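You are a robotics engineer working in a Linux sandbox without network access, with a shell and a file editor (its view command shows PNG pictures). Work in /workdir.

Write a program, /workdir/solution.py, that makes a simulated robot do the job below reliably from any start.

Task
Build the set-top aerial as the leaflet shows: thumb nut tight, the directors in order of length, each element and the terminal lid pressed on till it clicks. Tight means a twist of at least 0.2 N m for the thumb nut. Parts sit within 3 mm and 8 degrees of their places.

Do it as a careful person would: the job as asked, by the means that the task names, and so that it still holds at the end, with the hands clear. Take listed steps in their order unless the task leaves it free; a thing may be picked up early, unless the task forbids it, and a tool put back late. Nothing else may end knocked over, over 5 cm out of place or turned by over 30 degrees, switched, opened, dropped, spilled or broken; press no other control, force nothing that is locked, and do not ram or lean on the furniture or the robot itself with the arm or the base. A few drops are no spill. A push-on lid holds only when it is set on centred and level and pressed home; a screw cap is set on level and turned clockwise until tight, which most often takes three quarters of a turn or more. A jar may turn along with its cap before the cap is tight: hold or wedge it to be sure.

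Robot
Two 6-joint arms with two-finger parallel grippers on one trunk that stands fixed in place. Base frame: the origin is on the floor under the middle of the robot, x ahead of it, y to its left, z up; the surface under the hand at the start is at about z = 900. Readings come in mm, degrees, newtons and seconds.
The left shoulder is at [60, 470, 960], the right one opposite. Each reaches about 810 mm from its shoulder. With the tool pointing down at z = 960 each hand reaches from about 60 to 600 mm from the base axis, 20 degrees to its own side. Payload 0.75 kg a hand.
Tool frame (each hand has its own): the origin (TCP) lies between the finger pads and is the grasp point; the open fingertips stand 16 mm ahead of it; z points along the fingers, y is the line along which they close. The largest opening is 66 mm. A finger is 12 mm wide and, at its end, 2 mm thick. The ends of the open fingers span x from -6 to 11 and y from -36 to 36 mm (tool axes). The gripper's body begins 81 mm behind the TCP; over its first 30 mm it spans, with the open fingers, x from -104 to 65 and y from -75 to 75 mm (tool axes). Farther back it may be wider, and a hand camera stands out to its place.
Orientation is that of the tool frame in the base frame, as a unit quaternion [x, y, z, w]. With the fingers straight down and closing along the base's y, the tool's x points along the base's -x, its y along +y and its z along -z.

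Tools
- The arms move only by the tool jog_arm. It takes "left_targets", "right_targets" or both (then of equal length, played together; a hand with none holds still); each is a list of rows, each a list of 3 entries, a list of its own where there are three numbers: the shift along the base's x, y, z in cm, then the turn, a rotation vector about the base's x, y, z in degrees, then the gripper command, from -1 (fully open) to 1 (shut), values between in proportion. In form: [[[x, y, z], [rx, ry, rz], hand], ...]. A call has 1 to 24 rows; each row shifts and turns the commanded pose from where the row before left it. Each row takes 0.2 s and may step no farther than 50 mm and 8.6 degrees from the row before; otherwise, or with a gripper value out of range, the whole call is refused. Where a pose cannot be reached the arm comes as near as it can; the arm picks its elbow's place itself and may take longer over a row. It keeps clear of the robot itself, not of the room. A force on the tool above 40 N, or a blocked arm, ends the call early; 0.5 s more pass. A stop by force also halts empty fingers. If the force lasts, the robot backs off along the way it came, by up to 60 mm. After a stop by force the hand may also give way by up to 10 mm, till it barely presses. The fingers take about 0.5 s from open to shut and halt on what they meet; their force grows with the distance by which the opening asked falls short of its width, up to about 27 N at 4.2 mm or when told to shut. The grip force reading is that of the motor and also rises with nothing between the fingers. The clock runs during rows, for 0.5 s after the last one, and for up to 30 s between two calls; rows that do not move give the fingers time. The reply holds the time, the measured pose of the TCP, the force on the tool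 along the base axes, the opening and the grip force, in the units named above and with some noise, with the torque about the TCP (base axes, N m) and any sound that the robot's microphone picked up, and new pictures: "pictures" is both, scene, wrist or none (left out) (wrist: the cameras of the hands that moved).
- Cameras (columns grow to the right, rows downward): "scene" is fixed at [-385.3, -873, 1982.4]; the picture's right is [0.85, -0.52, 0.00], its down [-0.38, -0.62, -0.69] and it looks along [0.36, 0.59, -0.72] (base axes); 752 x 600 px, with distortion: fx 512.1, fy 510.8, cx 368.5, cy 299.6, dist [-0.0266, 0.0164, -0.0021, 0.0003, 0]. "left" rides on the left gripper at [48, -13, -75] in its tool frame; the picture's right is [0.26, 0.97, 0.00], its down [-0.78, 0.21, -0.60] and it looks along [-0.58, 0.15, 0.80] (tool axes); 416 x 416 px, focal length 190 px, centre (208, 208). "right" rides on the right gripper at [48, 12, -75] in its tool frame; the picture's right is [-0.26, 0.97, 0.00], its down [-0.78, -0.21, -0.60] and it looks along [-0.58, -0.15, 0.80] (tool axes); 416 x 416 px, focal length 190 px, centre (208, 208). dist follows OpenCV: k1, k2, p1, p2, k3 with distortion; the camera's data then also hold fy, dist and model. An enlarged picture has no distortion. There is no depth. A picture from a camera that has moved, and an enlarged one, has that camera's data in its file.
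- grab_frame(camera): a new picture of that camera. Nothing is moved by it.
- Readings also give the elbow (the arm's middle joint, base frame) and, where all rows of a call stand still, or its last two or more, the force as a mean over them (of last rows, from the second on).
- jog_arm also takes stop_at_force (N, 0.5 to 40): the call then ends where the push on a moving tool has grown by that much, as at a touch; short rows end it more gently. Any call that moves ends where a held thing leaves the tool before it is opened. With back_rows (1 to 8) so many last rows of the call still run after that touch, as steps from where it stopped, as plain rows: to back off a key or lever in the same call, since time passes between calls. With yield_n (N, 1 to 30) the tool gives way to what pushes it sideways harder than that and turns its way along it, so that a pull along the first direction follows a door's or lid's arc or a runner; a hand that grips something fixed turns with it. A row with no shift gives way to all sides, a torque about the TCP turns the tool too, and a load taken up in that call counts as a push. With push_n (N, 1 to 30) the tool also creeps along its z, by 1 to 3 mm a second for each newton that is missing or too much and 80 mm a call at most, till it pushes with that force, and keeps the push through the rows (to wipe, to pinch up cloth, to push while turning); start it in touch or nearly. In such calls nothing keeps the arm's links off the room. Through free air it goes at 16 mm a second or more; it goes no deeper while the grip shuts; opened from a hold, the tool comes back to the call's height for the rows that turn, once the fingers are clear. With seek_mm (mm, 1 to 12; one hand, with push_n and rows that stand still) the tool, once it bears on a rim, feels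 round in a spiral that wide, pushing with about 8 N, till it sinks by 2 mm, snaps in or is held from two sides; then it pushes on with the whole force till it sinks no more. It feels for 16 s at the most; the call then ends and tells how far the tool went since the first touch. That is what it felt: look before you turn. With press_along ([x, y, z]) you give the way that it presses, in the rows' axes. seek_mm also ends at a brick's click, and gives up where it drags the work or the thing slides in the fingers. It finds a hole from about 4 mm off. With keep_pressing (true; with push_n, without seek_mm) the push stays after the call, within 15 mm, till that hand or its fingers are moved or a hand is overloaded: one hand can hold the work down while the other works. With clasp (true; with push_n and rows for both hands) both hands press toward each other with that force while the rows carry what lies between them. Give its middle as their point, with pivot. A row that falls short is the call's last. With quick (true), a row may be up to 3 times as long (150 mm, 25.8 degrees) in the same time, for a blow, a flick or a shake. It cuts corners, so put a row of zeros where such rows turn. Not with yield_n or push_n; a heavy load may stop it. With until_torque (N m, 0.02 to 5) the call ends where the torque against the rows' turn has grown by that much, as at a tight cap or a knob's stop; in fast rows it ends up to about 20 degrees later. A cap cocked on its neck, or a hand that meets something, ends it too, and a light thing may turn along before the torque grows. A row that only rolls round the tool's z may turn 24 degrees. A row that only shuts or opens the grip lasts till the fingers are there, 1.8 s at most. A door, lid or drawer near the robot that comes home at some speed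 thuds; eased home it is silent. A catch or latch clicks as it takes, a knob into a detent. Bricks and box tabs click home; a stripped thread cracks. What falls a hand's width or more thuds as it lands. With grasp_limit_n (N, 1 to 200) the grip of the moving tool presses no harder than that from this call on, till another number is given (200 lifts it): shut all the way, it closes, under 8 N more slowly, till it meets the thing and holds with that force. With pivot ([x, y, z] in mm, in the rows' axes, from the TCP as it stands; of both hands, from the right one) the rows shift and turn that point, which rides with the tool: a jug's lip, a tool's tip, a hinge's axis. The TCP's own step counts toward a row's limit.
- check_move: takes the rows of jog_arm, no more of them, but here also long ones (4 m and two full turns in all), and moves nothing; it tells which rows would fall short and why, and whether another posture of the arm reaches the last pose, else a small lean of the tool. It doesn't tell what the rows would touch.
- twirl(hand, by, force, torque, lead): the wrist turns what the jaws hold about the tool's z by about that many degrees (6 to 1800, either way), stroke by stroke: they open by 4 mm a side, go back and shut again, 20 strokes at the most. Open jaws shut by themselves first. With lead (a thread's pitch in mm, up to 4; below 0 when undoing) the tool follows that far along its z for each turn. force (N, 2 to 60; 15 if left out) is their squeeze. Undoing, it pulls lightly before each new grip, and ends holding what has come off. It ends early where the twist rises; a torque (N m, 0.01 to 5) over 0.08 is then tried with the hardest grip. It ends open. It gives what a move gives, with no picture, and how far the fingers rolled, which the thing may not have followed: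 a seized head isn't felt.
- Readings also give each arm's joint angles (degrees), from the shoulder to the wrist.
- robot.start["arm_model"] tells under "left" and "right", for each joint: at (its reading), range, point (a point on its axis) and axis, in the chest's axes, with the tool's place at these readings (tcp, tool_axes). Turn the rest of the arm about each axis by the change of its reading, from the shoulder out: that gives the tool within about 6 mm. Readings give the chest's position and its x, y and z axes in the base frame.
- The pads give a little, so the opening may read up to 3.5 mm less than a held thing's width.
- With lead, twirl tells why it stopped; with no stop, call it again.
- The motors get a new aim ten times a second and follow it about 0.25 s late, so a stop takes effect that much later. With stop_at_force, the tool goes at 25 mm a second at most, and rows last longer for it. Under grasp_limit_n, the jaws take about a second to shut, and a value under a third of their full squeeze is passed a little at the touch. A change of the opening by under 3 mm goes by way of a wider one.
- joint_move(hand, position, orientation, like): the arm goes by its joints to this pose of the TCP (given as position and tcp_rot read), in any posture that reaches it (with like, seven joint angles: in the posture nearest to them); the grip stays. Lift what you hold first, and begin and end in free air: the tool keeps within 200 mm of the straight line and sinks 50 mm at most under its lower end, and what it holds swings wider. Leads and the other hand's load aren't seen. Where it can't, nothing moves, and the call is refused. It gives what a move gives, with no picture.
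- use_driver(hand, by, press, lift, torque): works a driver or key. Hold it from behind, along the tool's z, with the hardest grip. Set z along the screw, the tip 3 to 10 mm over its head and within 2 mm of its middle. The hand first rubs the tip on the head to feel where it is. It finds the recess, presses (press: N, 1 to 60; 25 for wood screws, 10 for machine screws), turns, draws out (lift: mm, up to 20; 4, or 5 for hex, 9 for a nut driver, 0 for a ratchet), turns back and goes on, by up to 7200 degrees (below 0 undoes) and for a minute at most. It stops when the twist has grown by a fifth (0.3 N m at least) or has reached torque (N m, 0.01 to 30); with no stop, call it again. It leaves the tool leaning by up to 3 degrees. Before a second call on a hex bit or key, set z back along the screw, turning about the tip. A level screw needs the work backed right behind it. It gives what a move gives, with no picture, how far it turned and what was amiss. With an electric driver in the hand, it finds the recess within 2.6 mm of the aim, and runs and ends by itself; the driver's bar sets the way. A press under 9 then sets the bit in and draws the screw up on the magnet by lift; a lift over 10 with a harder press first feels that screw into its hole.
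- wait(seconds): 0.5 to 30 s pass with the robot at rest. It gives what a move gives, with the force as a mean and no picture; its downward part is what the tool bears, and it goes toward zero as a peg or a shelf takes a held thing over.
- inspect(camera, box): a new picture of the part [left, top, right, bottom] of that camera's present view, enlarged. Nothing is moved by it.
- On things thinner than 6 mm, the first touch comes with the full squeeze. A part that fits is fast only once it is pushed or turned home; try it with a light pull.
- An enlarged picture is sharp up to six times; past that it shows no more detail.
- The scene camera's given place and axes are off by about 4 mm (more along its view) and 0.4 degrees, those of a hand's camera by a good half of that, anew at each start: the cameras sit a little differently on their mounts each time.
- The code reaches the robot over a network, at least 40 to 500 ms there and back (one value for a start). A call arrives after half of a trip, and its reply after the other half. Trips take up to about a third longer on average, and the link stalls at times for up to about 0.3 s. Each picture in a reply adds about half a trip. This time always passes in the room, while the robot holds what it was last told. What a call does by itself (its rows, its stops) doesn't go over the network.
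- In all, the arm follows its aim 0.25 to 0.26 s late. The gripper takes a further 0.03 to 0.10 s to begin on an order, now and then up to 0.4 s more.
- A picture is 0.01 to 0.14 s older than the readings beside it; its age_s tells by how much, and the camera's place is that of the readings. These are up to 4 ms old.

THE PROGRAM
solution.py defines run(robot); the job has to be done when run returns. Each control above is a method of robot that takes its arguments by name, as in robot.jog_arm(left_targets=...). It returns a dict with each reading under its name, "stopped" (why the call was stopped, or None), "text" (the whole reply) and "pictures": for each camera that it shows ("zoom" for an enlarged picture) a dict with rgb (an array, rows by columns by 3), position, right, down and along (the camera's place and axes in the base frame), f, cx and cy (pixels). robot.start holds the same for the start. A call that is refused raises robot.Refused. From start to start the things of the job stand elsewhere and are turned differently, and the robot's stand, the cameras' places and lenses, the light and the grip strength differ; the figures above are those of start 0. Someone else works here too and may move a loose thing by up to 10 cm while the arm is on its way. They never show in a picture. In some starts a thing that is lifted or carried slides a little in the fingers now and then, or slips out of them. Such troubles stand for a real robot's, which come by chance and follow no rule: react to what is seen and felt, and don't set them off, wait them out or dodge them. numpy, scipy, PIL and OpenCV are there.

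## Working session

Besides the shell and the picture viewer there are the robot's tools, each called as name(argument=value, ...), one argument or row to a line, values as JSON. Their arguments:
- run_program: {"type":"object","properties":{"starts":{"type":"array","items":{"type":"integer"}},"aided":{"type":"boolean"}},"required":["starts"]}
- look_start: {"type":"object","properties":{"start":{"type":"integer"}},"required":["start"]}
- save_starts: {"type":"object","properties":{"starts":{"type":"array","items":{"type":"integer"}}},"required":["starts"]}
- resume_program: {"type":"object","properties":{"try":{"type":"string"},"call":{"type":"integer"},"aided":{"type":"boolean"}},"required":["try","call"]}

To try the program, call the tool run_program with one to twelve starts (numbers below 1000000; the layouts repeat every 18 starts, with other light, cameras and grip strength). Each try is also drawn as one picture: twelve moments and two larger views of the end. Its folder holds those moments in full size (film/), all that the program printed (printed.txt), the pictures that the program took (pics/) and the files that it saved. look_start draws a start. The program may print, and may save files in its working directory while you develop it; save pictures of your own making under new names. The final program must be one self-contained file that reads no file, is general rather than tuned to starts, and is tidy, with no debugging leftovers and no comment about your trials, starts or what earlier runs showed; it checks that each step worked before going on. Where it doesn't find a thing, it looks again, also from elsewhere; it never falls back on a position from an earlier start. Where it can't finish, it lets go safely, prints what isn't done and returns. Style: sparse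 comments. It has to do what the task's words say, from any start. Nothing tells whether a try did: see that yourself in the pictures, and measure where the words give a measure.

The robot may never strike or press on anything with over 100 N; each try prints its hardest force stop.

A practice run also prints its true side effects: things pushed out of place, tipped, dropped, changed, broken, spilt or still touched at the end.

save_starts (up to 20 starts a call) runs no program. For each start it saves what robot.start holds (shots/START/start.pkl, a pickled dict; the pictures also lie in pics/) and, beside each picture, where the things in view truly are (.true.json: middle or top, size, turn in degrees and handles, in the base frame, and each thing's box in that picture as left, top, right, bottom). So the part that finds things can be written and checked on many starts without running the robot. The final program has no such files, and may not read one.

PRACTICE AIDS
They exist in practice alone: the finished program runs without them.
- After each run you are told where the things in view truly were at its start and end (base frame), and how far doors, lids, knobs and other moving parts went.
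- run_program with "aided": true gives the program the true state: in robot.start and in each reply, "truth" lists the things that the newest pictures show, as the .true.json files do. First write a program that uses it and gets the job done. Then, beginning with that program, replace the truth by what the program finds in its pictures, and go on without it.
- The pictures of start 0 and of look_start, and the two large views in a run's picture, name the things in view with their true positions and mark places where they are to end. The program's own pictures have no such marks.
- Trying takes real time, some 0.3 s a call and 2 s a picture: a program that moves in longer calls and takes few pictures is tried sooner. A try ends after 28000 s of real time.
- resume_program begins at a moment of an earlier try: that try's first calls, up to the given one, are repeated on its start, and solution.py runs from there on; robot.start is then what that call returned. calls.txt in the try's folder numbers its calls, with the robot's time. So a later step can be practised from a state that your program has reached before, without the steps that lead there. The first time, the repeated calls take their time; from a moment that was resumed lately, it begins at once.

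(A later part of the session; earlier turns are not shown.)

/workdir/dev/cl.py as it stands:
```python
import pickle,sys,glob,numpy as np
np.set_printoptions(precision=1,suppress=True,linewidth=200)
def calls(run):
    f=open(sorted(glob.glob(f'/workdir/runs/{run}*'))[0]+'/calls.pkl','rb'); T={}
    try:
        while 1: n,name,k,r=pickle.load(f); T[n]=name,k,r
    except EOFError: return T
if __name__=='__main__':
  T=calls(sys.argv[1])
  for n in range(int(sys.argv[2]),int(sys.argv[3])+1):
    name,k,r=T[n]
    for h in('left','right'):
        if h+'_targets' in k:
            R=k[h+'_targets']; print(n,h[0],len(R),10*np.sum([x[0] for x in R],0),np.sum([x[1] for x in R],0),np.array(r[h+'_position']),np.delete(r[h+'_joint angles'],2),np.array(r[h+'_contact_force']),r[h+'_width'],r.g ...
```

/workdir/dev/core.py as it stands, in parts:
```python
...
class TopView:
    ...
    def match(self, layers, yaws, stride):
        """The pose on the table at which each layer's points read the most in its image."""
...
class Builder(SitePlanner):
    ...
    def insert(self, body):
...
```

```bash
cd /workdir; dev/lg 028_start125 280 320 | cut -c1-150 | head -40; python - <<'E'
import sys; sys.path.insert(0,'dev')
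from cl import calls
import numpy as np
T=calls('028_start125')
last=None
for n in sorted(T):
    r=T[n][2]
    if r.get('truth') and (290<n<460 or n>640):
        d={t['name']:t for t in r['truth']}
        s=' '.join(f"{k[-6:]}:{d[k]['centre'][:2]}{d[k]['foot_top_z']} t{d[k]['tilt']:.0f} y{d[k]['yaw']:.0f}".replace('.0','') for k in('mast','boom','thumb nut','dipole','terminal lid') if k in d)
        if s!=last: print(n,s)
        last=s
print(d['boom'])
E
```

```text
281 < twist right -> 0.17 
285 < twist right -> 0.20 
289 < twist right -> 0.26 
293 < twist right -> 0.27 
297 < twist right -> 0.19 
301 < twist right -> 0.38 
301 < twist_home right 0.04 -> True 
303 > find_aerial 
308 < track foot [v306 v308] -> True (349.5 -71.9 899.1 y89 t0.0) s0.51 [d[ 0.5 -5.9 0.1] y89 t0.0] 
308 < review foot -> True 
311 < track mast [v309 v311] -> True (349.7 -72.2 912.2 y89 t1.1) s0.66 [d[ 0.6 -6. -0.4] y-91 t1.0] 
311 < review mast -> True 
315 < track boom [v313 v315] -> True (351.3 -21.0 1006.6 y88 t1.0) s0.65 [d[ 1.3 -5.8 -0.4] y89 t1.0] 
315 < review boom -> True 
315 < find_aerial -> 3s
315 < tighten -> 5s
315 == fit_part_reflector call 315 time 712 real 1140 cpu 131
315 > locate reflector
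319 < examine reflector [] -> True (408.0 -499.6 923.5 y92 t0.3) s0.74 [d[-4.1 -6.5 -0.5] y-88 t0.0] 
319 > fetch reflector 
319 > grip right reflector (0.0 -3.2 47.0 y90 t180.0) 11.80
291 mast:[349, -66][912, 1038] t0 y-93 boom:[352, -16][1007, 1024] t0 y86 mb nut:[349, -66][1023, 1038] t0 y98 dipole:[363, -430][891, 956] t8 y-90 al lid:[322, -257][900, 916] t0 y89
292 mast:[349, -66][912, 1038] t0 y-93 boom:[352, -16][1007, 1024] t0 y86 mb nut:[349, -66][1023, 1038] t0 y97 dipole:[363, -430][891, 956] t8 y-90 al lid:[322, -257][900, 916] t0 y89
294 mast:[349, -66][912, 1038] t0 y-93 boom:[352, -16][1006, 1024] t0 y87 mb nut:[349, -65][1023, 1038] t0 y97 dipole:[363, -430][891, 956] t8 y-90 al lid:[322, -257][900, 916] t0 y89
298 mast:[349, -66][912, 1038] t1 y-93 boom:[352, -16][1005, 1025] t1 y86 mb nut:[349, -65][1023, 1038] t1 y93 dipole:[363, -430][891, 956] t8 y-90 al lid:[322, -257][900, 916] t0 y89
299 mast:[349, -66][912, 1038] t1 y-93 boom:[352, -16][1005, 1025] t1 y86 mb nut:[349, -65][1023, 1038] t1 y92 dipole:[363, -430][891, 956] t8 y-90 al lid:[322, -257][900, 916] t0 y89
302 mast:[349, -65][912, 1038] t1 y-90 boom:[350, -15][1004, 1025] t1 y89 mb nut:[349, -65][1023, 1038] t1 y94 dipole:[363, -430][891, 956] t8 y-90 al lid:[322, -257][900, 916] t0 y89
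303 mast:[349, -65][912, 1039] t1 y-91 boom:[350, -15][1002, 1027] t1 y89 mb nut:[349, -64][1023, 1038] t1 y94 dipole:[363, -430][891, 956] t8 y-90 al lid:[322, -257][900, 916] t0 y89
343 mast:[349, -65][912, 1038] t1 y-91 boom:[350, -15][1003, 1026] t1 y89 mb nut:[349, -64][1023, 1038] t1 y94 dipole:[363, -430][891, 956] t8 y-90 al lid:[322, -257][900, 916] t0 y89
344 mast:[349, -65][912, 1038] t1 y-90 boom:[350, -15][1003, 1027] t1 y89 mb nut:[349, -64][1023, 1038] t1 y94 dipole:[363, -430][891, 956] t8 y-90 al lid:[322, -257][900, 916] t0 y89
345 mast:[349, -66][912, 1038] t0 y-91 boom:[350, -16][1006, 1024] t0 y88 mb nut:[349, -65][1023, 1038] t0 y94 dipole:[363, -430][891, 956] t8 y-90 al lid:[322, -257][900, 916] t0 y89
346 mast:[349, -67][912, 1039] t1 y-90 boom:[350, -19][1003, 1030] t1 y89 mb nut:[349, -69][1023, 1038] t1 y94 dipole:[363, -430][891, 956] t8 y-90 al lid:[322, -257][900, 916] t0 y89
347 mast:[349, -67][912, 1039] t1 y-91 boom:[350, -19][1003, 1030] t1 y89 mb nut:[349, -69][1023, 1038] t1 y94 dipole:[363, -430][891, 956] t8 y-90 al lid:[322, -257][900, 916] t0 y89
348 mast:[349, -67][912, 1039] t1 y-91 boom:[350, -19][1004, 1030] t1 y89 mb nut:[349, -69][1023, 1038] t1 y94 dipole:[363, -430][891, 956] t8 y-90 al lid:[322, -257][900, 916] t0 y89
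349 mast:[349, -67][912, 1039] t1 y-91 boom:[350, -18][1004, 1029] t1 y89 mb nut:[349, -68][1023, 1038] t1 y94 dipole:[363, -430][891, 956] t8 y-90 al lid:[322, -257][900, 916] t0 y89
362 mast:[349, -67][912, 1039] t1 y-91 boom:[350, -18][1004, 1029] t1 y89 mb nut:[349, -68][1023, 1038] t1 y94 dipole:[363, -430][891, 956] t8 y-89 al lid:[322, -257][900, 916] t0 y89
363 mast:[349, -67][912, 1039] t1 y-91 boom:[350, -18][1004, 1029] t1 y89 mb nut:[349, -68][1023, 1038] t1 y94 dipole:[362, -430][920, 984] t8 y-90 al lid:[322, -257][900, 916] t0 y89
364 mast:[349, -67][912, 1039] t1 y-91 boom:[350, -18][1004, 1029] t1 y89 mb nut:[349, -68][1023, 1038] t1 y94 dipole:[470, -209][1335, 1452] t93 y-43 al lid:[322, -257][900, 916] t0 y89
365 mast:[349, -67][912, 1039] t1 y-91 boom:[350, -18][1004, 1029] t1 y89 mb nut:[349, -68][1023, 1038] t1 y94 dipole:[360, -152][1060, 1103] t7 y85 al lid:[322, -257][900, 916] t0 y89
366 mast:[349, -67][912, 1039] t1 y-91 boom:[350, -18][1004, 1029] t1 y89 mb nut:[349, -68][1023, 1038] t1 y94 dipole:[345, -164][1039, 1071] t2 y89 al lid:[322, -257][900, 916] t0 y89
367 mast:[349, -67][912, 1039] t1 y-91 boom:[350, -18][1004, 1029] t1 y89 mb nut:[349, -68][1023, 1038] t1 y94 dipole:[345, -164][1038, 1071] t2 y89 al lid:[322, -257][900, 916] t0 y89
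369 mast:[349, -67][912, 1039] t1 y-91 boom:[350, -18][1004, 1029] t1 y89 mb nut:[349, -68][1023, 1038] t1 y94 dipole:[347, -166][1026, 1061] t2 y89 al lid:[322, -257][900, 916] t0 y89
370 mast:[349, -67][912, 1039] t1 y-91 boom:[350, -18][1004, 1029] t1 y89 mb nut:[349, -68][1023, 1038] t1 y94 dipole:[346, -166][1025, 1061] t2 y88 al lid:[322, -257][900, 916] t0 y89
375 mast:[349, -67][912, 1039] t1 y-91 boom:[350, -18][1004, 1029] t1 y89 mb nut:[349, -68][1023, 1038] t1 y94 dipole:[346, -167][1021, 1057] t2 y89 al lid:[322, -257][900, 916] t0 y89
376 mast:[349, -67][912, 1039] t1 y-91 boom:[350, -18][1004, 1029] t1 y89 mb nut:[349, -68][1023, 1038] t1 y94 dipole:[347, -167][1014, 1048] t1 y89 al lid:[322, -257][900, 916] t0 y89
377 mast:[349, -67][912, 1039] t1 y-91 boom:[350, -19][1004, 1030] t1 y89 mb nut:[349, -69][1023, 1038] t1 y94 dipole:[347, -167][1012, 1045] t2 y89 al lid:[322, -257][900, 916] t0 y89
378 mast:[349, -68][911, 1039] t2 y-91 boom:[351, -20][1001, 1033] t2 y88 mb nut:[350, -70][1023, 1039] t2 y93 dipole:[346, -168][1009, 1043] t2 y88 al lid:[322, -257][900, 916] t0 y89
379 mast:[349, -68][911, 1039] t2 y-91 boom:[351, -20][1002, 1033] t2 y88 mb nut:[349, -70][1023, 1039] t2 y93 dipole:[346, -168][1010, 1043] t2 y89 al lid:[322, -257][900, 916] t0 y89
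381 mast:[349, -67][912, 1039] t1 y-91 boom:[350, -19][1004, 1029] t1 y89 mb nut:[349, -68][1023, 1038] t1 y94 dipole:[347, -167][1011, 1044] t1 y89 al lid:[322, -257][900, 916] t0 y89
395 mast:[349, -67][912, 1039] t1 y-91 boom:[350, -19][1004, 1029] t1 y89 mb nut:[349, -68][1023, 1038] t1 y94 dipole:[347, -167][1011, 1044] t1 y89 al lid:[322, -259][929, 945] t0 y89
396 mast:[349, -67][912, 1039] t1 y-91 boom:[350, -19][1004, 1029] t1 y89 mb nut:[349, -68][1023, 1038] t1 y94 dipole:[347, -167][1011, 1044] t1 y89 al lid:[323, -258][930, 947] t0 y89
397 mast:[349, -67][912, 1039] t1 y-91 boom:[350, -19][1004, 1029] t1 y89 mb nut:[349, -68][1023, 1038] t1 y94 dipole:[347, -167][1011, 1044] t1 y89 al lid:[323, -258][931, 947] t1 y89
398 mast:[349, -67][912, 1039] t1 y-91 boom:[350, -19][1004, 1029] t1 y89 mb nut:[349, -68][1023, 1038] t1 y94 dipole:[347, -167][1011, 1044] t1 y89 al lid:[348, -166][1055, 1072] t1 y89
400 mast:[349, -67][912, 1039] t1 y-91 boom:[350, -19][1004, 1029] t1 y89 mb nut:[349, -68][1023, 1038] t1 y94 dipole:[347, -167][1011, 1044] t1 y89 al lid:[347, -166][1054, 1072] t1 y89
402 mast:[349, -67][912, 1039] t1 y-91 boom:[350, -19][1004, 1029] t1 y89 mb nut:[349, -68][1023, 1038] t1 y94 dipole:[347, -167][1011, 1044] t1 y89 al lid:[346, -165][1051, 1068] t1 y89
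403 mast:[349, -67][912, 1039] t1 y-91 boom:[350, -19][1004, 1029] t1 y89 mb nut:[349, -68][1023, 1038] t1 y94 dipole:[347, -167][1011, 1044] t1 y89 al lid:[346, -165][1051, 1067] t1 y89
405 mast:[349, -67][912, 1039] t1 y-91 boom:[350, -19][1004, 1029] t1 y89 mb nut:[349, -68][1023, 1038] t1 y94 dipole:[347, -167][1011, 1044] t1 y89 al lid:[345, -165][1051, 1067] t1 y89
408 mast:[349, -67][912, 1039] t1 y-91 boom:[350, -19][1004, 1029] t1 y89 mb nut:[349, -68][1023, 1038] t1 y94 dipole:[347, -167][1011, 1044] t1 y89 al lid:[344, -168][1045, 1061] t1 y88
409 mast:[349, -67][912, 1039] t1 y-91 boom:[350, -19][1004, 1029] t1 y89 mb nut:[349, -68][1023, 1038] t1 y94 dipole:[347, -167][1011, 1044] t1 y89 al lid:[346, -168][1045, 1062] t1 y88
410 mast:[349, -67][912, 1039] t1 y-91 boom:[350, -19][1004, 1029] t1 y89 mb nut:[349, -68][1023, 1038] t1 y94 dipole:[347, -167][1011, 1044] t1 y89 al lid:[348, -168][1042, 1058] t0 y88
411 mast:[349, -67][912, 1039] t1 y-91 boom:[351, -19][1003, 1030] t1 y89 mb nut:[350, -69][1023, 1038] t1 y94 dipole:[347, -167][1011, 1044] t2 y89 al lid:[347, -168][1039, 1056] t0 y88
412 mast:[349, -68][911, 1039] t2 y-91 boom:[350, -20][1001, 1034] t2 y88 mb nut:[349, -70][1023, 1039] t2 y94 dipole:[346, -168][1010, 1042] t2 y89 al lid:[346, -169][1036, 1053] t1 y89
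413 mast:[349, -68][911, 1039] t3 y-91 boom:[350, -20][1000, 1035] t3 y89 mb nut:[348, -71][1022, 1039] t3 y94 dipole:[346, -169][1009, 1042] t3 y89 al lid:[345, -170][1035, 1052] t0 y89
414 mast:[348, -68][911, 1039] t3 y-91 boom:[349, -21][1000, 1036] t3 y89 mb nut:[348, -71][1022, 1039] t3 y94 dipole:[346, -169][1008, 1042] t3 y89 al lid:[345, -170][1035, 1052] t0 y89
415 mast:[348, -68][911, 1039] t3 y-90 boom:[349, -21][999, 1037] t3 y89 mb nut:[348, -71][1022, 1039] t3 y94 dipole:[346, -169][1008, 1042] t3 y89 al lid:[345, -171][1035, 1051] t1 y89
416 mast:[348, -69][911, 1039] t3 y-90 boom:[349, -21][999, 1038] t3 y89 mb nut:[348, -71][1022, 1039] t3 y94 dipole:[346, -170][1007, 1042] t3 y89 al lid:[346, -171][1034, 1051] t1 y89
417 mast:[348, -69][911, 1039] t3 y-90 boom:[349, -21][998, 1038] t3 y89 mb nut:[348, -72][1022, 1039] t3 y94 dipole:[346, -170][1007, 1042] t3 y89 al lid:[346, -171][1033, 1051] t2 y89
418 mast:[348, -68][911, 1039] t3 y-91 boom:[349, -21][999, 1037] t3 y89 mb nut:[348, -71][1022, 1039] t3 y94 dipole:[345, -169][1007, 1042] t3 y89 al lid:[345, -170][1034, 1051] t2 y89
419 mast:[348, -68][911, 1039] t3 y-91 boom:[348, -21][1000, 1036] t3 y89 mb nut:[347, -71][1022, 1039] t3 y94 dipole:[345, -169][1007, 1043] t3 y89 al lid:[344, -170][1034, 1052] t2 y88
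420 mast:[348, -67][912, 1039] t2 y-91 boom:[349, -19][1004, 1030] t2 y89 mb nut:[348, -69][1023, 1039] t2 y94 dipole:[345, -167][1010, 1045] t2 y89 al lid:[345, -168][1036, 1054] t2 y89
421 mast:[348, -67][912, 1039] t2 y-91 boom:[349, -19][1004, 1030] t2 y89 mb nut:[347, -68][1023, 1039] t2 y94 dipole:[345, -167][1010, 1045] t2 y89 al lid:[345, -167][1036, 1054] t2 y89
431 mast:[348, -67][912, 1039] t2 y-91 boom:[349, -19][1004, 1030] t2 y88 mb nut:[347, -68][1023, 1039] t2 y94 dipole:[344, -167][1010, 1046] t2 y89 al lid:[344, -167][1036, 1054] t2 y89
432 mast:[349, -68][911, 1039] t2 y-90 boom:[349, -20][1001, 1034] t2 y89 mb nut:[348, -70][1022, 1039] t2 y94 dipole:[346, -169][1008, 1043] t2 y89 al lid:[346, -169][1034, 1052] t3 y89
433 mast:[349, -68][911, 1039] t2 y-90 boom:[349, -20][1001, 1035] t2 y89 mb nut:[348, -70][1022, 1039] t2 y94 dipole:[346, -169][1008, 1043] t2 y89 al lid:[346, -170][1034, 1052] t3 y89
434 mast:[349, -68][911, 1039] t2 y-90 boom:[349, -20][1000, 1035] t2 y89 mb nut:[348, -70][1022, 1039] t2 y94 dipole:[346, -169][1008, 1043] t2 y89 al lid:[346, -170][1034, 1052] t3 y89
435 mast:[349, -68][911, 1039] t3 y-90 boom:[349, -20][1000, 1035] t3 y89 mb nut:[348, -71][1022, 1039] t3 y94 dipole:[346, -169][1008, 1043] t3 y89 al lid:[346, -170][1034, 1052] t3 y89
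436 mast:[349, -68][911, 1039] t3 y-91 boom:[349, -21][1000, 1035] t3 y89 mb nut:[348, -71][1022, 1039] t3 y94 dipole:[345, -169][1008, 1043] t3 y89 al lid:[345, -170][1034, 1052] t2 y89
437 mast:[348, -68][911, 1039] t3 y-91 boom:[349, -21][1000, 1036] t3 y88 mb nut:[347, -71][1022, 1039] t3 y94 dipole:[345, -169][1007, 1043] t3 y89 al lid:[344, -170][1034, 1052] t3 y89
439 mast:[348, -69][911, 1039] t3 y-91 boom:[349, -21][999, 1037] t3 y88 mb nut:[348, -71][1022, 1039] t3 y94 dipole:[345, -169][1007, 1043] t3 y89 al lid:[345, -170][1033, 1051] t3 y89
440 mast:[348, -69][911, 1039] t3 y-91 boom:[349, -21][999, 1038] t3 y89 mb nut:[347, -71][1022, 1039] t3 y94 dipole:[345, -170][1007, 1043] t3 y89 al lid:[345, -171][1033, 1051] t3 y89
441 mast:[348, -68][911, 1039] t2 y-91 boom:[349, -20][1001, 1034] t2 y89 mb nut:[347, -70][1022, 1039] t2 y94 dipole:[345, -169][1008, 1044] t2 y89 al lid:[345, -169][1034, 1052] t3 y89
442 mast:[348, -68][911, 1039] t2 y-90 boom:[348, -20][1001, 1033] t2 y89 mb nut:[347, -70][1022, 1039] t2 y94 dipole:[345, -168][1008, 1044] t2 y89 al lid:[345, -169][1035, 1053] t2 y89
443 mast:[349, -67][912, 1039] t1 y-91 boom:[349, -19][1004, 1029] t1 y89 mb nut:[348, -68][1023, 1038] t1 y94 dipole:[346, -167][1011, 1044] t1 y89 al lid:[345, -167][1036, 1054] t1 y89
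444 mast:[349, -67][912, 1039] t1 y-91 boom:[350, -19][1004, 1029] t1 y89 mb nut:[348, -68][1023, 1038] t1 y94 dipole:[346, -167][1011, 1044] t1 y89 al lid:[346, -167][1036, 1054] t1 y89
641 mast:[349, -69][911, 1039] t3 y-91 boom:[351, -21][1000, 1036] t3 y88 mb nut:[349, -71][1022, 1039] t3 y94 dipole:[347, -169][1009, 1042] t3 y89 al lid:[347, -170][1034, 1052] t2 y89
642 mast:[349, -69][911, 1039] t3 y-91 boom:[350, -21][1000, 1036] t3 y88 mb nut:[349, -71][1022, 1039] t3 y94 dipole:[346, -169][1009, 1042] t3 y89 al lid:[346, -170][1034, 1051] t3 y89
643 mast:[349, -69][911, 1039] t3 y-91 boom:[350, -21][999, 1036] t3 y88 mb nut:[349, -71][1022, 1039] t3 y94 dipole:[346, -170][1009, 1041] t3 y89 al lid:[346, -171][1034, 1051] t3 y89
644 mast:[349, -69][911, 1039] t3 y-91 boom:[350, -21][999, 1037] t3 y88 mb nut:[349, -71][1022, 1039] t3 y94 dipole:[346, -170][1009, 1041] t3 y89 al lid:[346, -171][1033, 1051] t3 y89
645 mast:[349, -69][911, 1039] t3 y-91 boom:[350, -21][1000, 1036] t3 y88 mb nut:[349, -71][1022, 1039] t3 y94 dipole:[346, -169][1009, 1041] t3 y89 al lid:[346, -170][1034, 1051] t3 y89
646 mast:[349, -68][911, 1039] t2 y-91 boom:[350, -21][1000, 1035] t2 y89 mb nut:[349, -71][1022, 1039] t2 y94 dipole:[346, -169][1009, 1042] t3 y89 al lid:[346, -170][1034, 1052] t3 y89
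647 mast:[349, -67][912, 1039] t1 y-91 boom:[350, -19][1004, 1029] t1 y89 mb nut:[349, -69][1023, 1038] t1 y94 dipole:[346, -167][1012, 1043] t1 y89 al lid:[346, -168][1037, 1053] t1 y89
{'name': 'boom', 'centre': [350.0, -19.0, 1017.0], 'size': [464.0, 15.0, 15.0], 'yaw': 89.0, 'tilt': 1, 'foot_top_z': [1004.0, 1029.0]}
```

```bash
cd /workdir; python - <<'E'
import sys,glob; sys.path.insert(0,'dev')
from cl import calls
import numpy as np
for R in sorted(glob.glob('runs/02[2-8]*')):
    try: T=calls(R[5:])
    except Exception: continue
    for n in sorted(T):
        if 'pop' in str(T[n][2].get('heard')) and 'pop' not in str(T[n-1][2].get('heard')):
            print(R[5:])
            for m in range(n-2,n+2):
                name,k,r=T[m]
                for h in('left','right'):
                    if h+'_targets' in k:
                        X=k[h+'_targets']; print('  ',m,10*np.sum([x[0] for x in X],0).round(1),np.sum([x[1] for x in X],0).round(),'grip' if X[0][2]>.9 else 'open',np.array(r[h+'_position'])-T[m-1][2].get(h+'_position',0),np.array(r[h+'_contact_force']).round(),r.get('heard') or '')
E
```

```text
024_start0
   473 [ 2. -1.  7.] [ 1. -1. -0.] grip [0.1 0.  0.3] [1. 3. 8.] 
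   474 [ 0. -0.  0.] [ 0. -0. -0.] grip [0. 0. 0.] [2. 2. 7.] 
   475 [0. 0. 0.] [0. 0. 0.] open [-0.1  0.4  0.9] [-1. -2. -1.] pop
   476 [-18.   9.  43.] [ 1. -2.  0.] open [-19.8   9.3  26.2] [ 1.  1. -3.] 
024_start0
   571 [-2.  1. -7.] [-1.  2.  1.] grip [-0.8  1.1 -0.8] [ 2. -3. 13.] snap
   572 [ 5.  0. 21.] [-2. -2.  0.] grip [-0.7 -0.3  1. ] [ 4. -6.  8.] 
   573 [-1. -0.  1.] [-0. -0. -0.] grip [ 0.2 -0.3  0.2] [ 5. -7.  8.] pop
   574 [0. 0. 0.] [0. 0. 0.] open [-0.2 -0.6  0.7] [ 2. -3.  3.] 
027_start12
   581 [  1.   3. -17.] [-1.  1.  0.] grip [-0.1  0.3 -6. ] [1. 1. 2.] 
   582 [ 1. -1. -5.] [-0.  0. -0.] grip [-0.1 -0.1 -4.7] [1. 3. 4.] snap
   583 [-2.  1.  4.] [1. 0. 0.] grip [-0.1 -0.2 -0.5] [2. 2. 4.] pop
   584 [-0. -0. -0.] [ 0.  0. -0.] grip [-0.1  0.2  0.1] [2. 3. 4.] 
028_start111
   748 [-5. -1. -5.] [ 1.  0. -1.] grip [-1.8  0.7 -0.8] [ 5. -2. 15.] 
   749 [-4. -1. -4.] [ 0.  1. -1.] grip [-2.1  0.6 -0.7] [ 5. -2. 16.] snap
   750 [18. 13. 21.] [-2. -2.  3.] grip [-1.  -0.3  2. ] [ 2. -2.  6.] pop
   751 [-1. -0.  2.] [ 0. -0. -0.] grip [-1.  -0.1  1.2] [-2.  2.  2.] 
028_start112
   555 [-1. -2.  6.] [ 1. -1. -0.] grip [ 0.1 -0.4 -4.1] [4. 8. 3.] 
   556 [ -5.   3. -14.] [-1.  2.  0.] grip [-0.2 -0.4 -0.8] [ 2.  4. 10.] snap
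   557 [ 3. -1.  7.] [ 0. -1. -1.] grip [-0.9 -0.5  0.4] [-2. -4. -0.] pop
   558 [-1. -1.  0.] [0. 0. 0.] grip [-0.2  0.2  0. ] [0. 1. 3.] 
028_start113
   741 [ 0. -1. -5.] [-0. -0.  0.] grip [-0.4  0.7 -3.4] [-0. -0.  5.] 
   742 [-2. -6. -6.] [-3. -0.  1.] grip [-2.4 -1.1 -1.1] [ 2.  3. 10.] snap
   743 [-1.  6.  8.] [ 1. -1.  1.] grip [ 0.2 -0.3  0.3] [-1.  0.  4.] pop
   744 [ 0. -0.  0.] [-0. -0.  0.] grip [0.  0.  0.1] [-1. -0.  4.] 
028_start113
   1040 [  1.   2. -13.] [ 2. -2.  0.] grip [-1.6  0.1 -5.5] [ 1. -2.  5.] 
   1041 [ 0. -1. -6.] [-0. -2.  0.] grip [-2.  -2.7 -8.8] [ 2. -9.  8.] snap
   1042 [-7. -2.  6.] [-0. -0. -1.] grip [0.  0.5 0.2] [ 0. -1.  4.] pop
   1043 [-0.  0.  0.] [-0. -0.  0.] grip [0.1 0.2 0.5] [ 1. -1.  3.] 
028_start117
   686 [-6.  1. -7.] [-0.  3. -0.] grip [-2.3  1.1 -1.5] [-1. -4.  5.] 
   687 [-1.  1. -6.] [-1.  0. -0.] grip [ 0.5  0.2 -0.3] [ 1. -0.  9.] snap
   688 [ 4. -1. 15.] [ 1. -1.  0.] grip [-0.3 -0.1  0.4] [-1. -2.  3.] pop
   689 [-0. -0.  0.] [ 0.  0. -0.] grip [ 0.5 -0.6  0.2] [ 1. -1.  2.] snap
028_start125
   417 [ 1. -2. -3.] [-0.  0. -0.] grip [ 0.1 -0.2 -0.9] [ 3.  6. 18.] snap
   418 [-4. 11. 21.] [ 2. -1.  1.] grip [-0.8  0.6  0.7] [4. 7. 2.] 
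   419 [-1.  1.  1.] [-0.  0. -0.] grip [-0.8  0.8  0.6] [2. 5. 2.] pop
   420 [0. 0. 0.] [0. 0. 0.] open [ 0.5 -2.1 -2. ] [4. 2. 1.] pop, snap
```

```bash
cd /workdir; python - <<'E'
import sys,glob,re; sys.path.insert(0,'dev')
from cl import calls
import numpy as np
for R in sorted(glob.glob('runs/028*')):
    T=calls(R[5:]); n=0; out=[]; tr={}; rel={}
    for m in sorted(T):
        for t in T[m][2].get('truth') or (): tr[t['name']]=t
        if 'mast' in tr and 'thumb nut' in tr: rel[m]=(tr['mast']['yaw']-tr['thumb nut']['yaw']),tr['aerial foot']['yaw']
    for l in open(R+'/log.txt'):
        if l[0]=='#': n=int(l.split()[0][1:])
        if re.match(r'< *twist ',l): out.append((n,float(l.split('->')[1])))
        if re.match(r'< *tighten',l): e=n
    w=lambda a:(a+180)%360-180
    print(R[-3:],' '.join(f'{w(rel[n][0]-rel[e][0]):.0f}:{t*100:.0f}' for n,t in out[-13:]),'| end',w(rel[max(rel)][0]-rel[e][0]),'foot',rel[e][1]-rel[out[0][0]][1])
E
```

```text
108 -18:-1 -15:14 -8:21 -4:28 -2:28 1:30 | end 0.0 foot 0.0
109 -18:2 -14:24 -11:28 -9:28 -8:28 -7:28 -6:26 -5:18 0:41 | end 0.0 foot 0.0
110 -27:-9 -26:9 -20:15 -13:25 -12:30 -10:29 -8:30 -7:30 -6:27 -5:28 -5:28 -5:18 1:44 | end 0.0 foot 0.0
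111 -15:-14 -14:4 -15:-8 -15:10 -9:20 -4:27 -2:27 0:30 | end 0.0 foot 0.0
112 -21:-10 -20:13 -14:19 -8:22 -5:27 -4:25 -3:21 -2:24 -2:18 1:37 | end 0.0 foot 0.0
113 -14:0 -10:20 -6:25 -5:22 -5:20 -5:-2 -3:-2 -2:25 -1:29 | end -1.0 foot 0.0
114 -12:-1 -11:18 -5:26 -3:29 -1:30 | end 0.0 foot 0.0
116 -11:0 -8:19 -4:26 -1:24 0:30 | end 0.0 foot 0.0
117 -16:-1 -10:14 -4:23 -2:25 0:30 | end 0.0 foot 0.0
125 -21:-2 -19:9 -15:17 -10:20 -6:26 -5:27 -5:19 0:38 | end 0.0 foot 0.0
```

```bash
cd /workdir; dev/lg 028_start114 47 178 | grep -v "feel\|locate\|fetch\|withdraw" | cut -c1-130; dev/lg 028_start114 433 456 | grep "examine\|grip"| cut -c1-130;  dev/lg 028_start114 624 650 | grep "examine\|grip"| cut -c1-130; dev/lg 028_start117 95 115 | grep "examine\|grip"| cut -c1-130
```

```text
47 < examine yellow [] -> True (253.0 285.4 908.7 y178 t2.3) s0.59 [d[-2.1 2.4 -0.3] y-3 t0.0] 
47 == set_foot call 47 time 88 real 322 cpu 54
47 > set_foot 
47 > choose_site 
47 < choose_site -> [(382.9 88.6 900.0 y72 t0.0)  [dipole lid]] 46s
47 > clear dipole (382.9 88.6 900.0 y72 t0.0) 
52 < examine dipole [] -> True (301.8 -59.9 911.9 y151 t52.6) s0.58 [d[-0.5 3.1 -0.1] y-30 t53.0] 
52 > move_aside dipole [foot mast boom nut reflector] 
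52 > grip right dipole (20.9 50.8 13.9 y107 t118.0) 5
58 > hand_over dipole 
70 < hand_over dipole  -> 15 
70 > put_down dipole 
77 < put_down dipole  -> (536.6 635.7 910.0 y3 t0.7) s0.55 [d[-3.4 3.7 1. ] y-177 t0.0] 3s
77 > clear lid (382.9 88.6 900.0 y72 t0.0) 
81 < examine lid [] -> True (474.8 -43.8 906.0 y63 t0.3) s0.62 [d[-0.2 3.2 -0. ] y63 t0.0] 
81 > move_aside lid [foot mast boom nut reflector] 
81 > grip right lid (-1.1 0.0 18.9 y180 t160.0) 43.80
88 > put_down lid 
92 ! put_down lid  :: the right hand is held up
92 ! move_aside lid [foot mast boom nut reflector]  :: the right hand is held up
92 ! clear lid (382.9 88.6 900.0 y72 t0.0)  :: the right hand is held up
92 PRINT Trying again: the right hand is held up.
92 > clear lid (382.9 88.6 900.0 y72 t0.0) 
92 > move_aside lid [foot mast boom nut reflector] 
92 > hand_over lid 
107 < hand_over lid  -> 51 3s
107 > hand_over lid 
123 < hand_over lid  -> 68 
123 > put_down lid 
127 ! put_down lid  :: the right hand is held up
127 ! move_aside lid [foot mast boom nut reflector]  :: the right hand is held up
127 ! clear lid (382.9 88.6 900.0 y72 t0.0)  :: the right hand is held up
127 PRINT Trying again: the right hand is held up.
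127 > put_down lid 
134 < put_down lid  -> (409.0 -78.7 906.6 y42 t0.5) s0.59 [d[-0.1 3.3 0.6] y42 t0.0] 
134 > clear lid (382.9 88.6 900.0 y72 t0.0) 
138 < examine lid [] -> True (408.7 -78.1 905.9 y42 t0.2) s0.65 [d[-0.3 3.9 -0.1] y42 t0.0] 
138 > move_aside lid [foot mast boom nut reflector] 
138 > grip right lid (-1.1 0.0 18.9 y180 t160.0) 43.80
146 > put_down lid 
152 < put_down lid  -> (320.5 -166.6 914.3 y42 t0.2) s0.60 [d[1.5 2.4 0.3] y42 t0.0] 
157 < examine foot [] -> True (487.6 180.0 901.1 y-84 t0.0) s0.62 [d[-1.4 3.1 2.1] y-84 t0.0] 
157 > slide 
159 > grip left foot (5.4 0.0 38.5 y180 t160.0) 31.80
174 < slide  ->  
178 < examine foot [] -> True (384.0 88.3 900.9 y72 t0.0) s0.59 [d[-1. 2.3 1.9] y-109 t0.0] 
178 == fit_part_mast call 178 time 346 real 775 cpu 123
438 < examine reflector [] -> True (406.7 -296.1 923.4 y-88 t0.5) s0.80 [d[ 1.5 2.8 -0.6] y-88 t0.0] 
438 > grip right reflector (0.0 -0.1 47.6 y-90 t160.0) 11.80
440 ! grip right reflector (0.0 -0.1 47.6 y-90 t160.0) 11.80 :: the reflector is not where it was
629 < examine orange [] -> True (370.7 620.2 909.7 y-67 t1.3) s0.68 [d[-4.2 3.2 0.7] y-67 t0.0] 
629 > grip left orange (0.0 5.1 18.8 y-90 t170.0) 18
631 ! grip left orange (0.0 5.1 18.8 y-90 t170.0) 18 :: the orange is not where it was
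648 < examine orange [] -> False (370.7 620.2 909.7 y-67 t1.3) s0.68 [d[-78.2 -61.8 0.7] y-65 t14.0] 
100 < examine lid [] -> True (456.5 -179.2 906.7 y-109 t0.2) s0.56 [d[-3.5 -1.2 0.7] y-109 t0.0] 
100 > grip right lid (-3.2 0.0 18.5 y0 t180.0) 43.80
103 ! grip right lid (-3.2 0.0 18.5 y0 t180.0) 43.80 :: the lid is not where it was
107 < examine lid [] -> False (456.5 -179.2 906.7 y-109 t0.2) s0.56 [d[60.5 -8.2 0.7] y-109 t0.0] 
```

```bash
cd /workdir; python dev/cl.py 028_start114 89 92;python dev/cl.py 028_start114 124 127; dev/lg 028_start113 496 556 | grep -v "feel\|track\|locate\|fetch" | cut -c1-130; python dev/cl.py 028_start113 552 554; dev/lg 028_start117 202 321 | grep -v "track\|locate\|fetch\|review" | cut -c1-130
```

```text
89 r 10 [  34.  -109.9   -0.9] [-1.5  1.3  1.3] [ 509.4 -155.4  954.3] [ 31.6  29.2  70.1  10.3  65.5 -35. ] [9.3 6.1 0.5] 43.0   
91 r 2 [ -0.2   1.2 -31.3] [-0.2  1.2  0.3] [ 510.8 -153.9  951.2] [ 31.4  28.8  71.8  11.4  62.8 -36.1] [ 0.   0.2 15.9] 43.0   
92 r 2 [ -3.1   1.3 -12.6] [-1.   0.7  0.5] [ 512.  -152.9  950.7] [ 31.4  28.7  72.3  11.5  61.7 -36.4] [-1.9 -3.2 24.8] 43.0   
124 r 22 [ 166.1 -236.3  -85.6] [-52.1 -51.3  46.1] [ 506.8 -178.5  956.8] [ 32.2  31.4  64.5   2.4  76.1 -21.4] [0.3 0.3 1.6] 42.9   
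126 r 2 [-0.4 -2.8 -4.9] [ 8.8 -6.2  0.2] [ 506.2 -179.4  950.3] [ 30.6  24.8  78.3   7.7  59.6 -25.4] [3.9 2.3 8.7] 42.9   
127 r 2 [ -2.1   0.9 -27.6] [-1.4  2.5  0.6] [ 507.1 -178.9  949.4] [ 30.3  24.9  78.5   8.6  59.1 -26.1] [-10.7  -7.6  21.1] 42.9   
496 < insert reflector -> (624.3 -189.1 1024.1 y-179 t1.4) s0.49 [d[-6.5 1.2 4.1] y1 t1.0] 4s
496 == fit_part_dipole call 496 time 1090 real 1593 cpu 218
501 < examine dipole [] -> True (529.7 -374.3 923.5 y-90 t0.7) s0.68 [d[-1.4 5.6 -0.5] y-90 t0.0] 2s
501 > grip right dipole (0.0 -7.3 20.2 y90 t150.0) 32
507 > insert dipole
512 < watch dipole 1 -> True (566.2 -186.8 1049.8 y-179 t2.1) s0.50 [d[-3. 7.1 1.3] y1 t2.0] 
521 < watch dipole 2 -> True (562.7 -186.3 1039.7 y-179 t1.8) s0.36 [d[-2.1 9.7 2.2] y1 t2.0] 3s
528 < watch dipole 2 -> True (566.1 -186.0 1033.7 y-179 t1.0) s0.34 [d[-0.9 8.1 0.7] y2 t2.0] 3s
532 < lower dipole (566.3 -190.4 1044.5 y91 t150.5) -> False (566.0 -182.8 1035.0 y-179 t0.1) s0.34 [d[-2. 7.2 0.5] y2 t1.0] 
536 < press dipole 5 -> False (551.7 -199.0 1030.3 y-180 t6.6) s0.34 [d[-0.7 7.5 1.3] y1 t8.0] 
543 < watch dipole -> True (552.4 -198.5 1029.9 y-179 t7.0) s0.40 [d[0.1 7.9 0.8] y1 t8.0] 3s
551 < watch dipole 2 -> True (556.9 -191.6 1032.7 y-179 t5.5) s0.32 [d[2.5 9.6 2.2] y1 t5.0] 3s
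554 ! line_up dipole 1 :: the right hand is held up
554 ! insert dipole :: the right hand is held up
554 PRINT Trying again: the right hand is held up.
554 > withdraw 
554 > find_aerial 
552 r 3 [ 3.3  7.7 18.9] [ 2.  -6.   0.4] [ 569.8 -189.4 1061.8] [ 20.2  44.   26.2  26.   95.7 114. ] [14.2  5.   3.9] 31.0   
553 r 1 [ -0.1   0.5 -21.3] [-1.2  3.  -0. ] [ 566.4 -190.3 1050.2] [ 20.3  44.4  27.3  25.9  96.5 114.4] [-12.5  -5.   -4.7] 31.0   
554 r 2 [-0.6  0.5 30.7] [ 1.8 -3.9  0. ] [ 567.2 -188.9 1079.4] [ 20.4  43.5  23.6  26.   96.9 114.8] [-1.5 -0.3 -0.6] 31.0   
202 == fit_part_boom call 202 time 415 real 1164 cpu 379
206 < examine boom [] -> True (322.7 32.1 899.9 y-88 t0.8) s0.44 [d[-3.2 -0.8 -0.1] y-88 t0.0] 
206 > grip left boom (-85.6 0.0 18.9 y180 t130.0) 15
212 > hand_over boom 
215 < feel boom [v214 v215] -> (366.7 -56.2 990.1 y-89 t12.0) s0.58 [d[-4.6 -1.7 -0. ] y-89 t12.0] 
220 < feel boom [v219 v220] -> (367.1 -56.1 990.8 y-89 t12.2) s0.80 [d[-4.2 -0.6 0.7] y-89 t12.0] 
227 < hand_over boom  -> 157 
227 > insert boom
227 ! carry boom  :: the boom sits badly in the fingers
227 ! insert boom :: the boom sits badly in the fingers
227 PRINT Trying again: the boom sits badly in the fingers.
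227 > withdraw 
227 > find_aerial 
236 > hand_over boom 
242 < feel boom [v239 v242] -> (390.3 -79.9 1051.1 y-11 t44.9) s0.55 [d[-5.6 -1.2 0.5] y-11 t45.0] 
246 < feel boom [v245 v246] -> (390.4 -80.7 1049.7 y-11 t45.5) s0.73 [d[-5.5 -2.1 0.5] y-11 t45.0] 
253 < hand_over boom  -> 93 
253 > hand_over boom 
257 < feel boom [v255 v257] -> (363.3 55.4 1057.3 y26 t59.0) s0.54 [d[-4.3 -2.1 0.1] y27 t59.0] 
260 < feel boom [v259 v260] -> (364.0 55.5 1057.5 y27 t58.2) s0.68 [d[-3.6 -1.9 -0.5] y27 t59.0] 
266 < hand_over boom  -> 155 
266 > insert boom
270 < feel boom [v268 v270] -> (407.1 -82.7 1050.3 y88 t0.7) s0.49 [d[-5.9 -0.8 0.8] y88 t1.0] 
270 < watch boom 1 -> True (407.1 -82.8 1050.3 y88 t0.7) s0.49 [d[-5.9 -0.8 0.8] y88 t1.0] 
278 < feel boom [v272 v273 v278] -> (407.2 -81.2 1040.3 y89 t0.8) s0.46 [d[-5.7 -1.1 0.3] y90 t1.0] 
278 < watch boom 2 -> True (407.2 -81.2 1040.3 y89 t0.9) s0.44 [d[-5.7 -1.2 0.3] y90 t1.0] 
283 < lower boom (408.6 -70.9 1028.0 y-90 t159.7) -> False (408.3 -80.2 1036.6 y89 t0.1) s0.44 [d[-5.7 -1.1 0.1] y89 t2.0] 
295 < feel boom [v285 v290 v295] -> (411.3 -80.8 1044.0 y90 t2.1) s0.46 [d[-5.8 -2.5 0.5] y90 t2.0] 
295 < watch boom 2 -> True (411.4 -80.7 1044.0 y90 t2.1) s0.45 [d[-5.7 -2.4 0.5] y90 t2.0] 2s
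303 < feel boom [v297 v300 v303] -> (405.7 -80.9 1046.9 y89 t0.6) s0.44 [d[-6.2 -1.9 0.9] y90 t1.0] 
303 < watch boom 2 -> True (405.7 -80.7 1046.7 y89 t0.8) s0.44 [d[-6.2 -1.7 0.7] y90 t1.0] 
314 < lower boom (408.4 -69.6 1028.6 y-91 t157.9) -> True (407.7 -79.9 1008.5 y89 t0.2) s0.44 [d[-5.4 -1.9 1. ] y89 t1.0] 
317 < insert boom -> (407.3 -80.0 1008.4 y89 t0.2) s0.44 [d[-5.7 -3. 4.4] y89 t7.0] 7s
321 == fit_part_nut call 321 time 653 real 1487 cpu 396
```

```bash
cd /workdir; grep -h "= .*board" runs/028*/log.txt | sed 's/  */ /g' | cut -c1-120; sed -n '/^def identify_flat/,/^class Votes/p' src/h_find.py | head -50; sed -n '/^class TopView/,/def covered/p' src/h_find.py
```

```text
 = director board (426.4 160.3 900.1 y94 t0.0) 0.64 [true d[ 1.5 -0.7 0.1] y-86 t0.0]
 = fittings board (405.2 -521.5 900.0 y-90 t0.1) 0.62 [true d[ 0.2 -1.5 -0. ] y-90 t0.0]
 = director board (407.9 161.0 899.8 y-89 t0.1) 0.57 [true d[-1. -1. -0.2] y-88 t0.0]
 = fittings board (401.5 -521.4 900.1 y-90 t0.1) 0.63 [true d[-3.5 -1.4 0.1] y-90 t0.0]
 = director board (465.3 354.9 900.1 y-86 t0.1) 0.50 [true old d[ 1.3 -1.1 0.1] y-86 t0.0]
 = fittings board (455.2 -321.5 900.0 y-90 t0.2) 0.54 [true old d[ 0.2 -1.5 0. ] y-90 t0.0]
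 = director board (492.1 236.9 900.1 y-85 t0.1) 0.70 [true d[ 3.1 -4.1 0.1] y-85 t0.0]
 = fittings board (429.7 -478.8 899.9 y-90 t0.1) 0.58 [true d[-1.4 -3.8 -0.1] y-90 t0.0]
 = director board (414.9 219.8 900.1 y90 t0.1) 0.53 [true d[-5.1 -0.2 0.1] y-90 t0.0]
 = fittings board (403.0 -471.0 899.7 y-90 t0.3) 0.58 [true d[-2.1 -1. -0.3] y-90 t0.0]
 = director board (514.1 -348.3 900.1 y-2 t0.2) 0.37 [true old d[ -15.9 -694.3 0.1] y-89 t0.0]
 = fittings board (522.7 337.5 899.9 y-178 t0.3) 0.32 [true old d[ -9.2 691.6 -0.1] y-92 t0.0]
 = director board (411.3 -217.5 900.1 y0 t0.2) 0.28 [true old d[ -15.7 -694.6 0.1] y-86 t0.0]
 = fittings board (423.0 495.9 900.1 y4 t0.1) 0.32 [true old d[ 18. 715.9 0.1] y-90 t0.0]
 = director board (518.7 176.2 900.0 y-89 t0.3) 0.54 [true d[-1.2 6.2 0. ] y-90 t0.0]
 = fittings board (500.4 -503.2 900.0 y-87 t0.2) 0.62 [true d[7.4 5.7 0. ] y-88 t0.0]
 = director board (488.5 320.7 900.3 y-88 t0.1) 0.56 [true old d[-3.5 -1.3 0.3] y-88 t0.0]
 = fittings board (450.0 -372.1 900.2 y-90 t0.2) 0.54 [true d[-5. -2.1 0.2] y-90 t0.0]
 = director board (447.9 251.8 900.3 y-88 t0.1) 0.63 [true old d[ 3.9 -6.2 0.3] y-88 t0.0]
 = fittings board (405.2 -419.4 899.8 y-88 t0.1) 0.63 [true d[-3.7 -6.4 -0.2] y-88 t0.0]
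def identify_flat(body, top, views, others):
    for other in others:
        if other.name in FLAT:
            top.tone[top.under(other)] = 0
    tries = [Body(body.name, body.shape, where) for where in top.guesses(body)]
    for guess in tries:
        near = sorted(views, key=lambda view: norm(view.eye - guess.middle) / view.f)
        fit([guess], near[:12], others, reaches=(4, 2, 1.5), leeway=(5, 5, 2, 0.05, 0.05, 3))
    return best(map(rated, tries))
class TopView:
    """The table from straight above: each cell has the median tone of all views."""

    STEP = 2

    def __init__(self, views, height):
        axes = map(np.arange, WORK_LOW[:2], WORK_HIGH[:2], [self.STEP] * 2)
        self.grid = np.stack(np.meshgrid(*axes, TABLE + height, indexing="ij"), -1)[:, :, 0]
        strips = [self.merge(views, strip) for strip in np.array_split(self.grid, 20)]
        self.tone, self.bare = map(np.concatenate, zip(*strips))

    @staticmethod
    def merge(views, grid):
        """The cells' tones, and how much they look like bare table."""
        tones, weights = [], []
        for view in views:
            uv, steepness = view.project(grid), (view.eye[2] - TABLE) ** 2 / norm(grid - view.eye) ** 3
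            tones.append(view.tone(uv))
            weights.append(view.sees(uv) * (view.depth(grid) > 20) * steepness)
        tones, weights = np.array(tones), np.array(weights)
        order = np.argsort(tones[..., 0], 0)
        total = np.cumsum(np.take_along_axis(weights, order, 0), 0)
        median = np.take_along_axis(order, (total >= total[-1] / 2).argmax(0)[None], 0)
        return (np.take_along_axis(tones, median[..., None], 0)[0] * (total[-1] > 0)[..., None],
                np.sum(weights * likeness(tones, np.float32(PAINTS["table"])), 0) / (total[-1] + 1e-9))

    def like(self, paint):
        return likeness(self.tone, np.float32(PAINTS[paint]))

    def under(self, body):
        local = apply(inv(body.pose), self.grid)
        return np.all((local > body.shape.low - 10) & (local < body.shape.high + 10), -1)

    def cells(self, points):
        cell = np.clip((points[..., :2] - WORK_LOW[:2]) / self.STEP + 0.5, 0, np.array(self.bare.shape) - 1)
        return tuple(np.moveaxis(cell.astype(int), -1, 0))

    def match(self, layers, yaws, stride):
        """The pose on the table at which each layer's points read the most in its image."""
        (rows, columns), rim, found = self.bare.shape, 280, []
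        layers = [(np.pad(np.float32(image) / len(points), rim), points) for image, points in layers]
        for yaw in yaws:
            total = sum(image[i:i + rows:stride, j:j + columns:stride] for image, points in layers
                        for i, j in np.round(apply(spin(2, yaw), points)[:, :2] / self.STEP).astype(int) + rim)
            x, y, _ = self.grid[::stride, ::stride][np.unravel_index(total.argmax(), total.shape)]
            found.append((total.max(), x, y, yaw))
        _, x, y, yaw = max(found)
        return shift(x, y, TABLE) @ spin(2, yaw)

    def guesses(self, body):
        if body.name == "boom":
            light, holes = self.tone[..., 0], np.outer([STUD_HOLE, *HOLES.values()], EX)
            spots = np.minimum(ndimage.black_tophat(ndimage.gaussian_filter(light, 0.8), 7), 0.5)
            return [self.match([(3 * spots, holes), (self.like("metal"), holes + 12 * EX)], np.arange(0, 360, 1.2), 1)]
        paint, size = self.like("slate" if body.name == "foot" else "wood"), 2 * body.shape.high[:2]
        layers = [(sign * paint, round_outline(frame(*size - 12 * sign, 0), 30)) for sign in (1, -1)]
        rough = heading(self.match(layers, np.arange(0, 180, 3), 2)[:3, 0])
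        where = self.match(layers, rough + np.arange(-2, 2.1, 0.5), 1)
        return [where @ spin(2, turn) @ pose(start) for turn in (0, 180) for start in [0 * EX, *ring(3.5, 3, 0)]]

    def front_edge(self):
        """A pose on the metal trim of the table's front, with x pointing onto the table."""
        trim = np.minimum(ndimage.black_tophat(self.tone[..., 1], (7, 1)), 0.06)
        return self.match([(trim, np.outer(np.linspace(-550, 550, 41), EY))], np.arange(-6, 6, 0.25), 1)

    def covered(self, edge, bodies, size):
```

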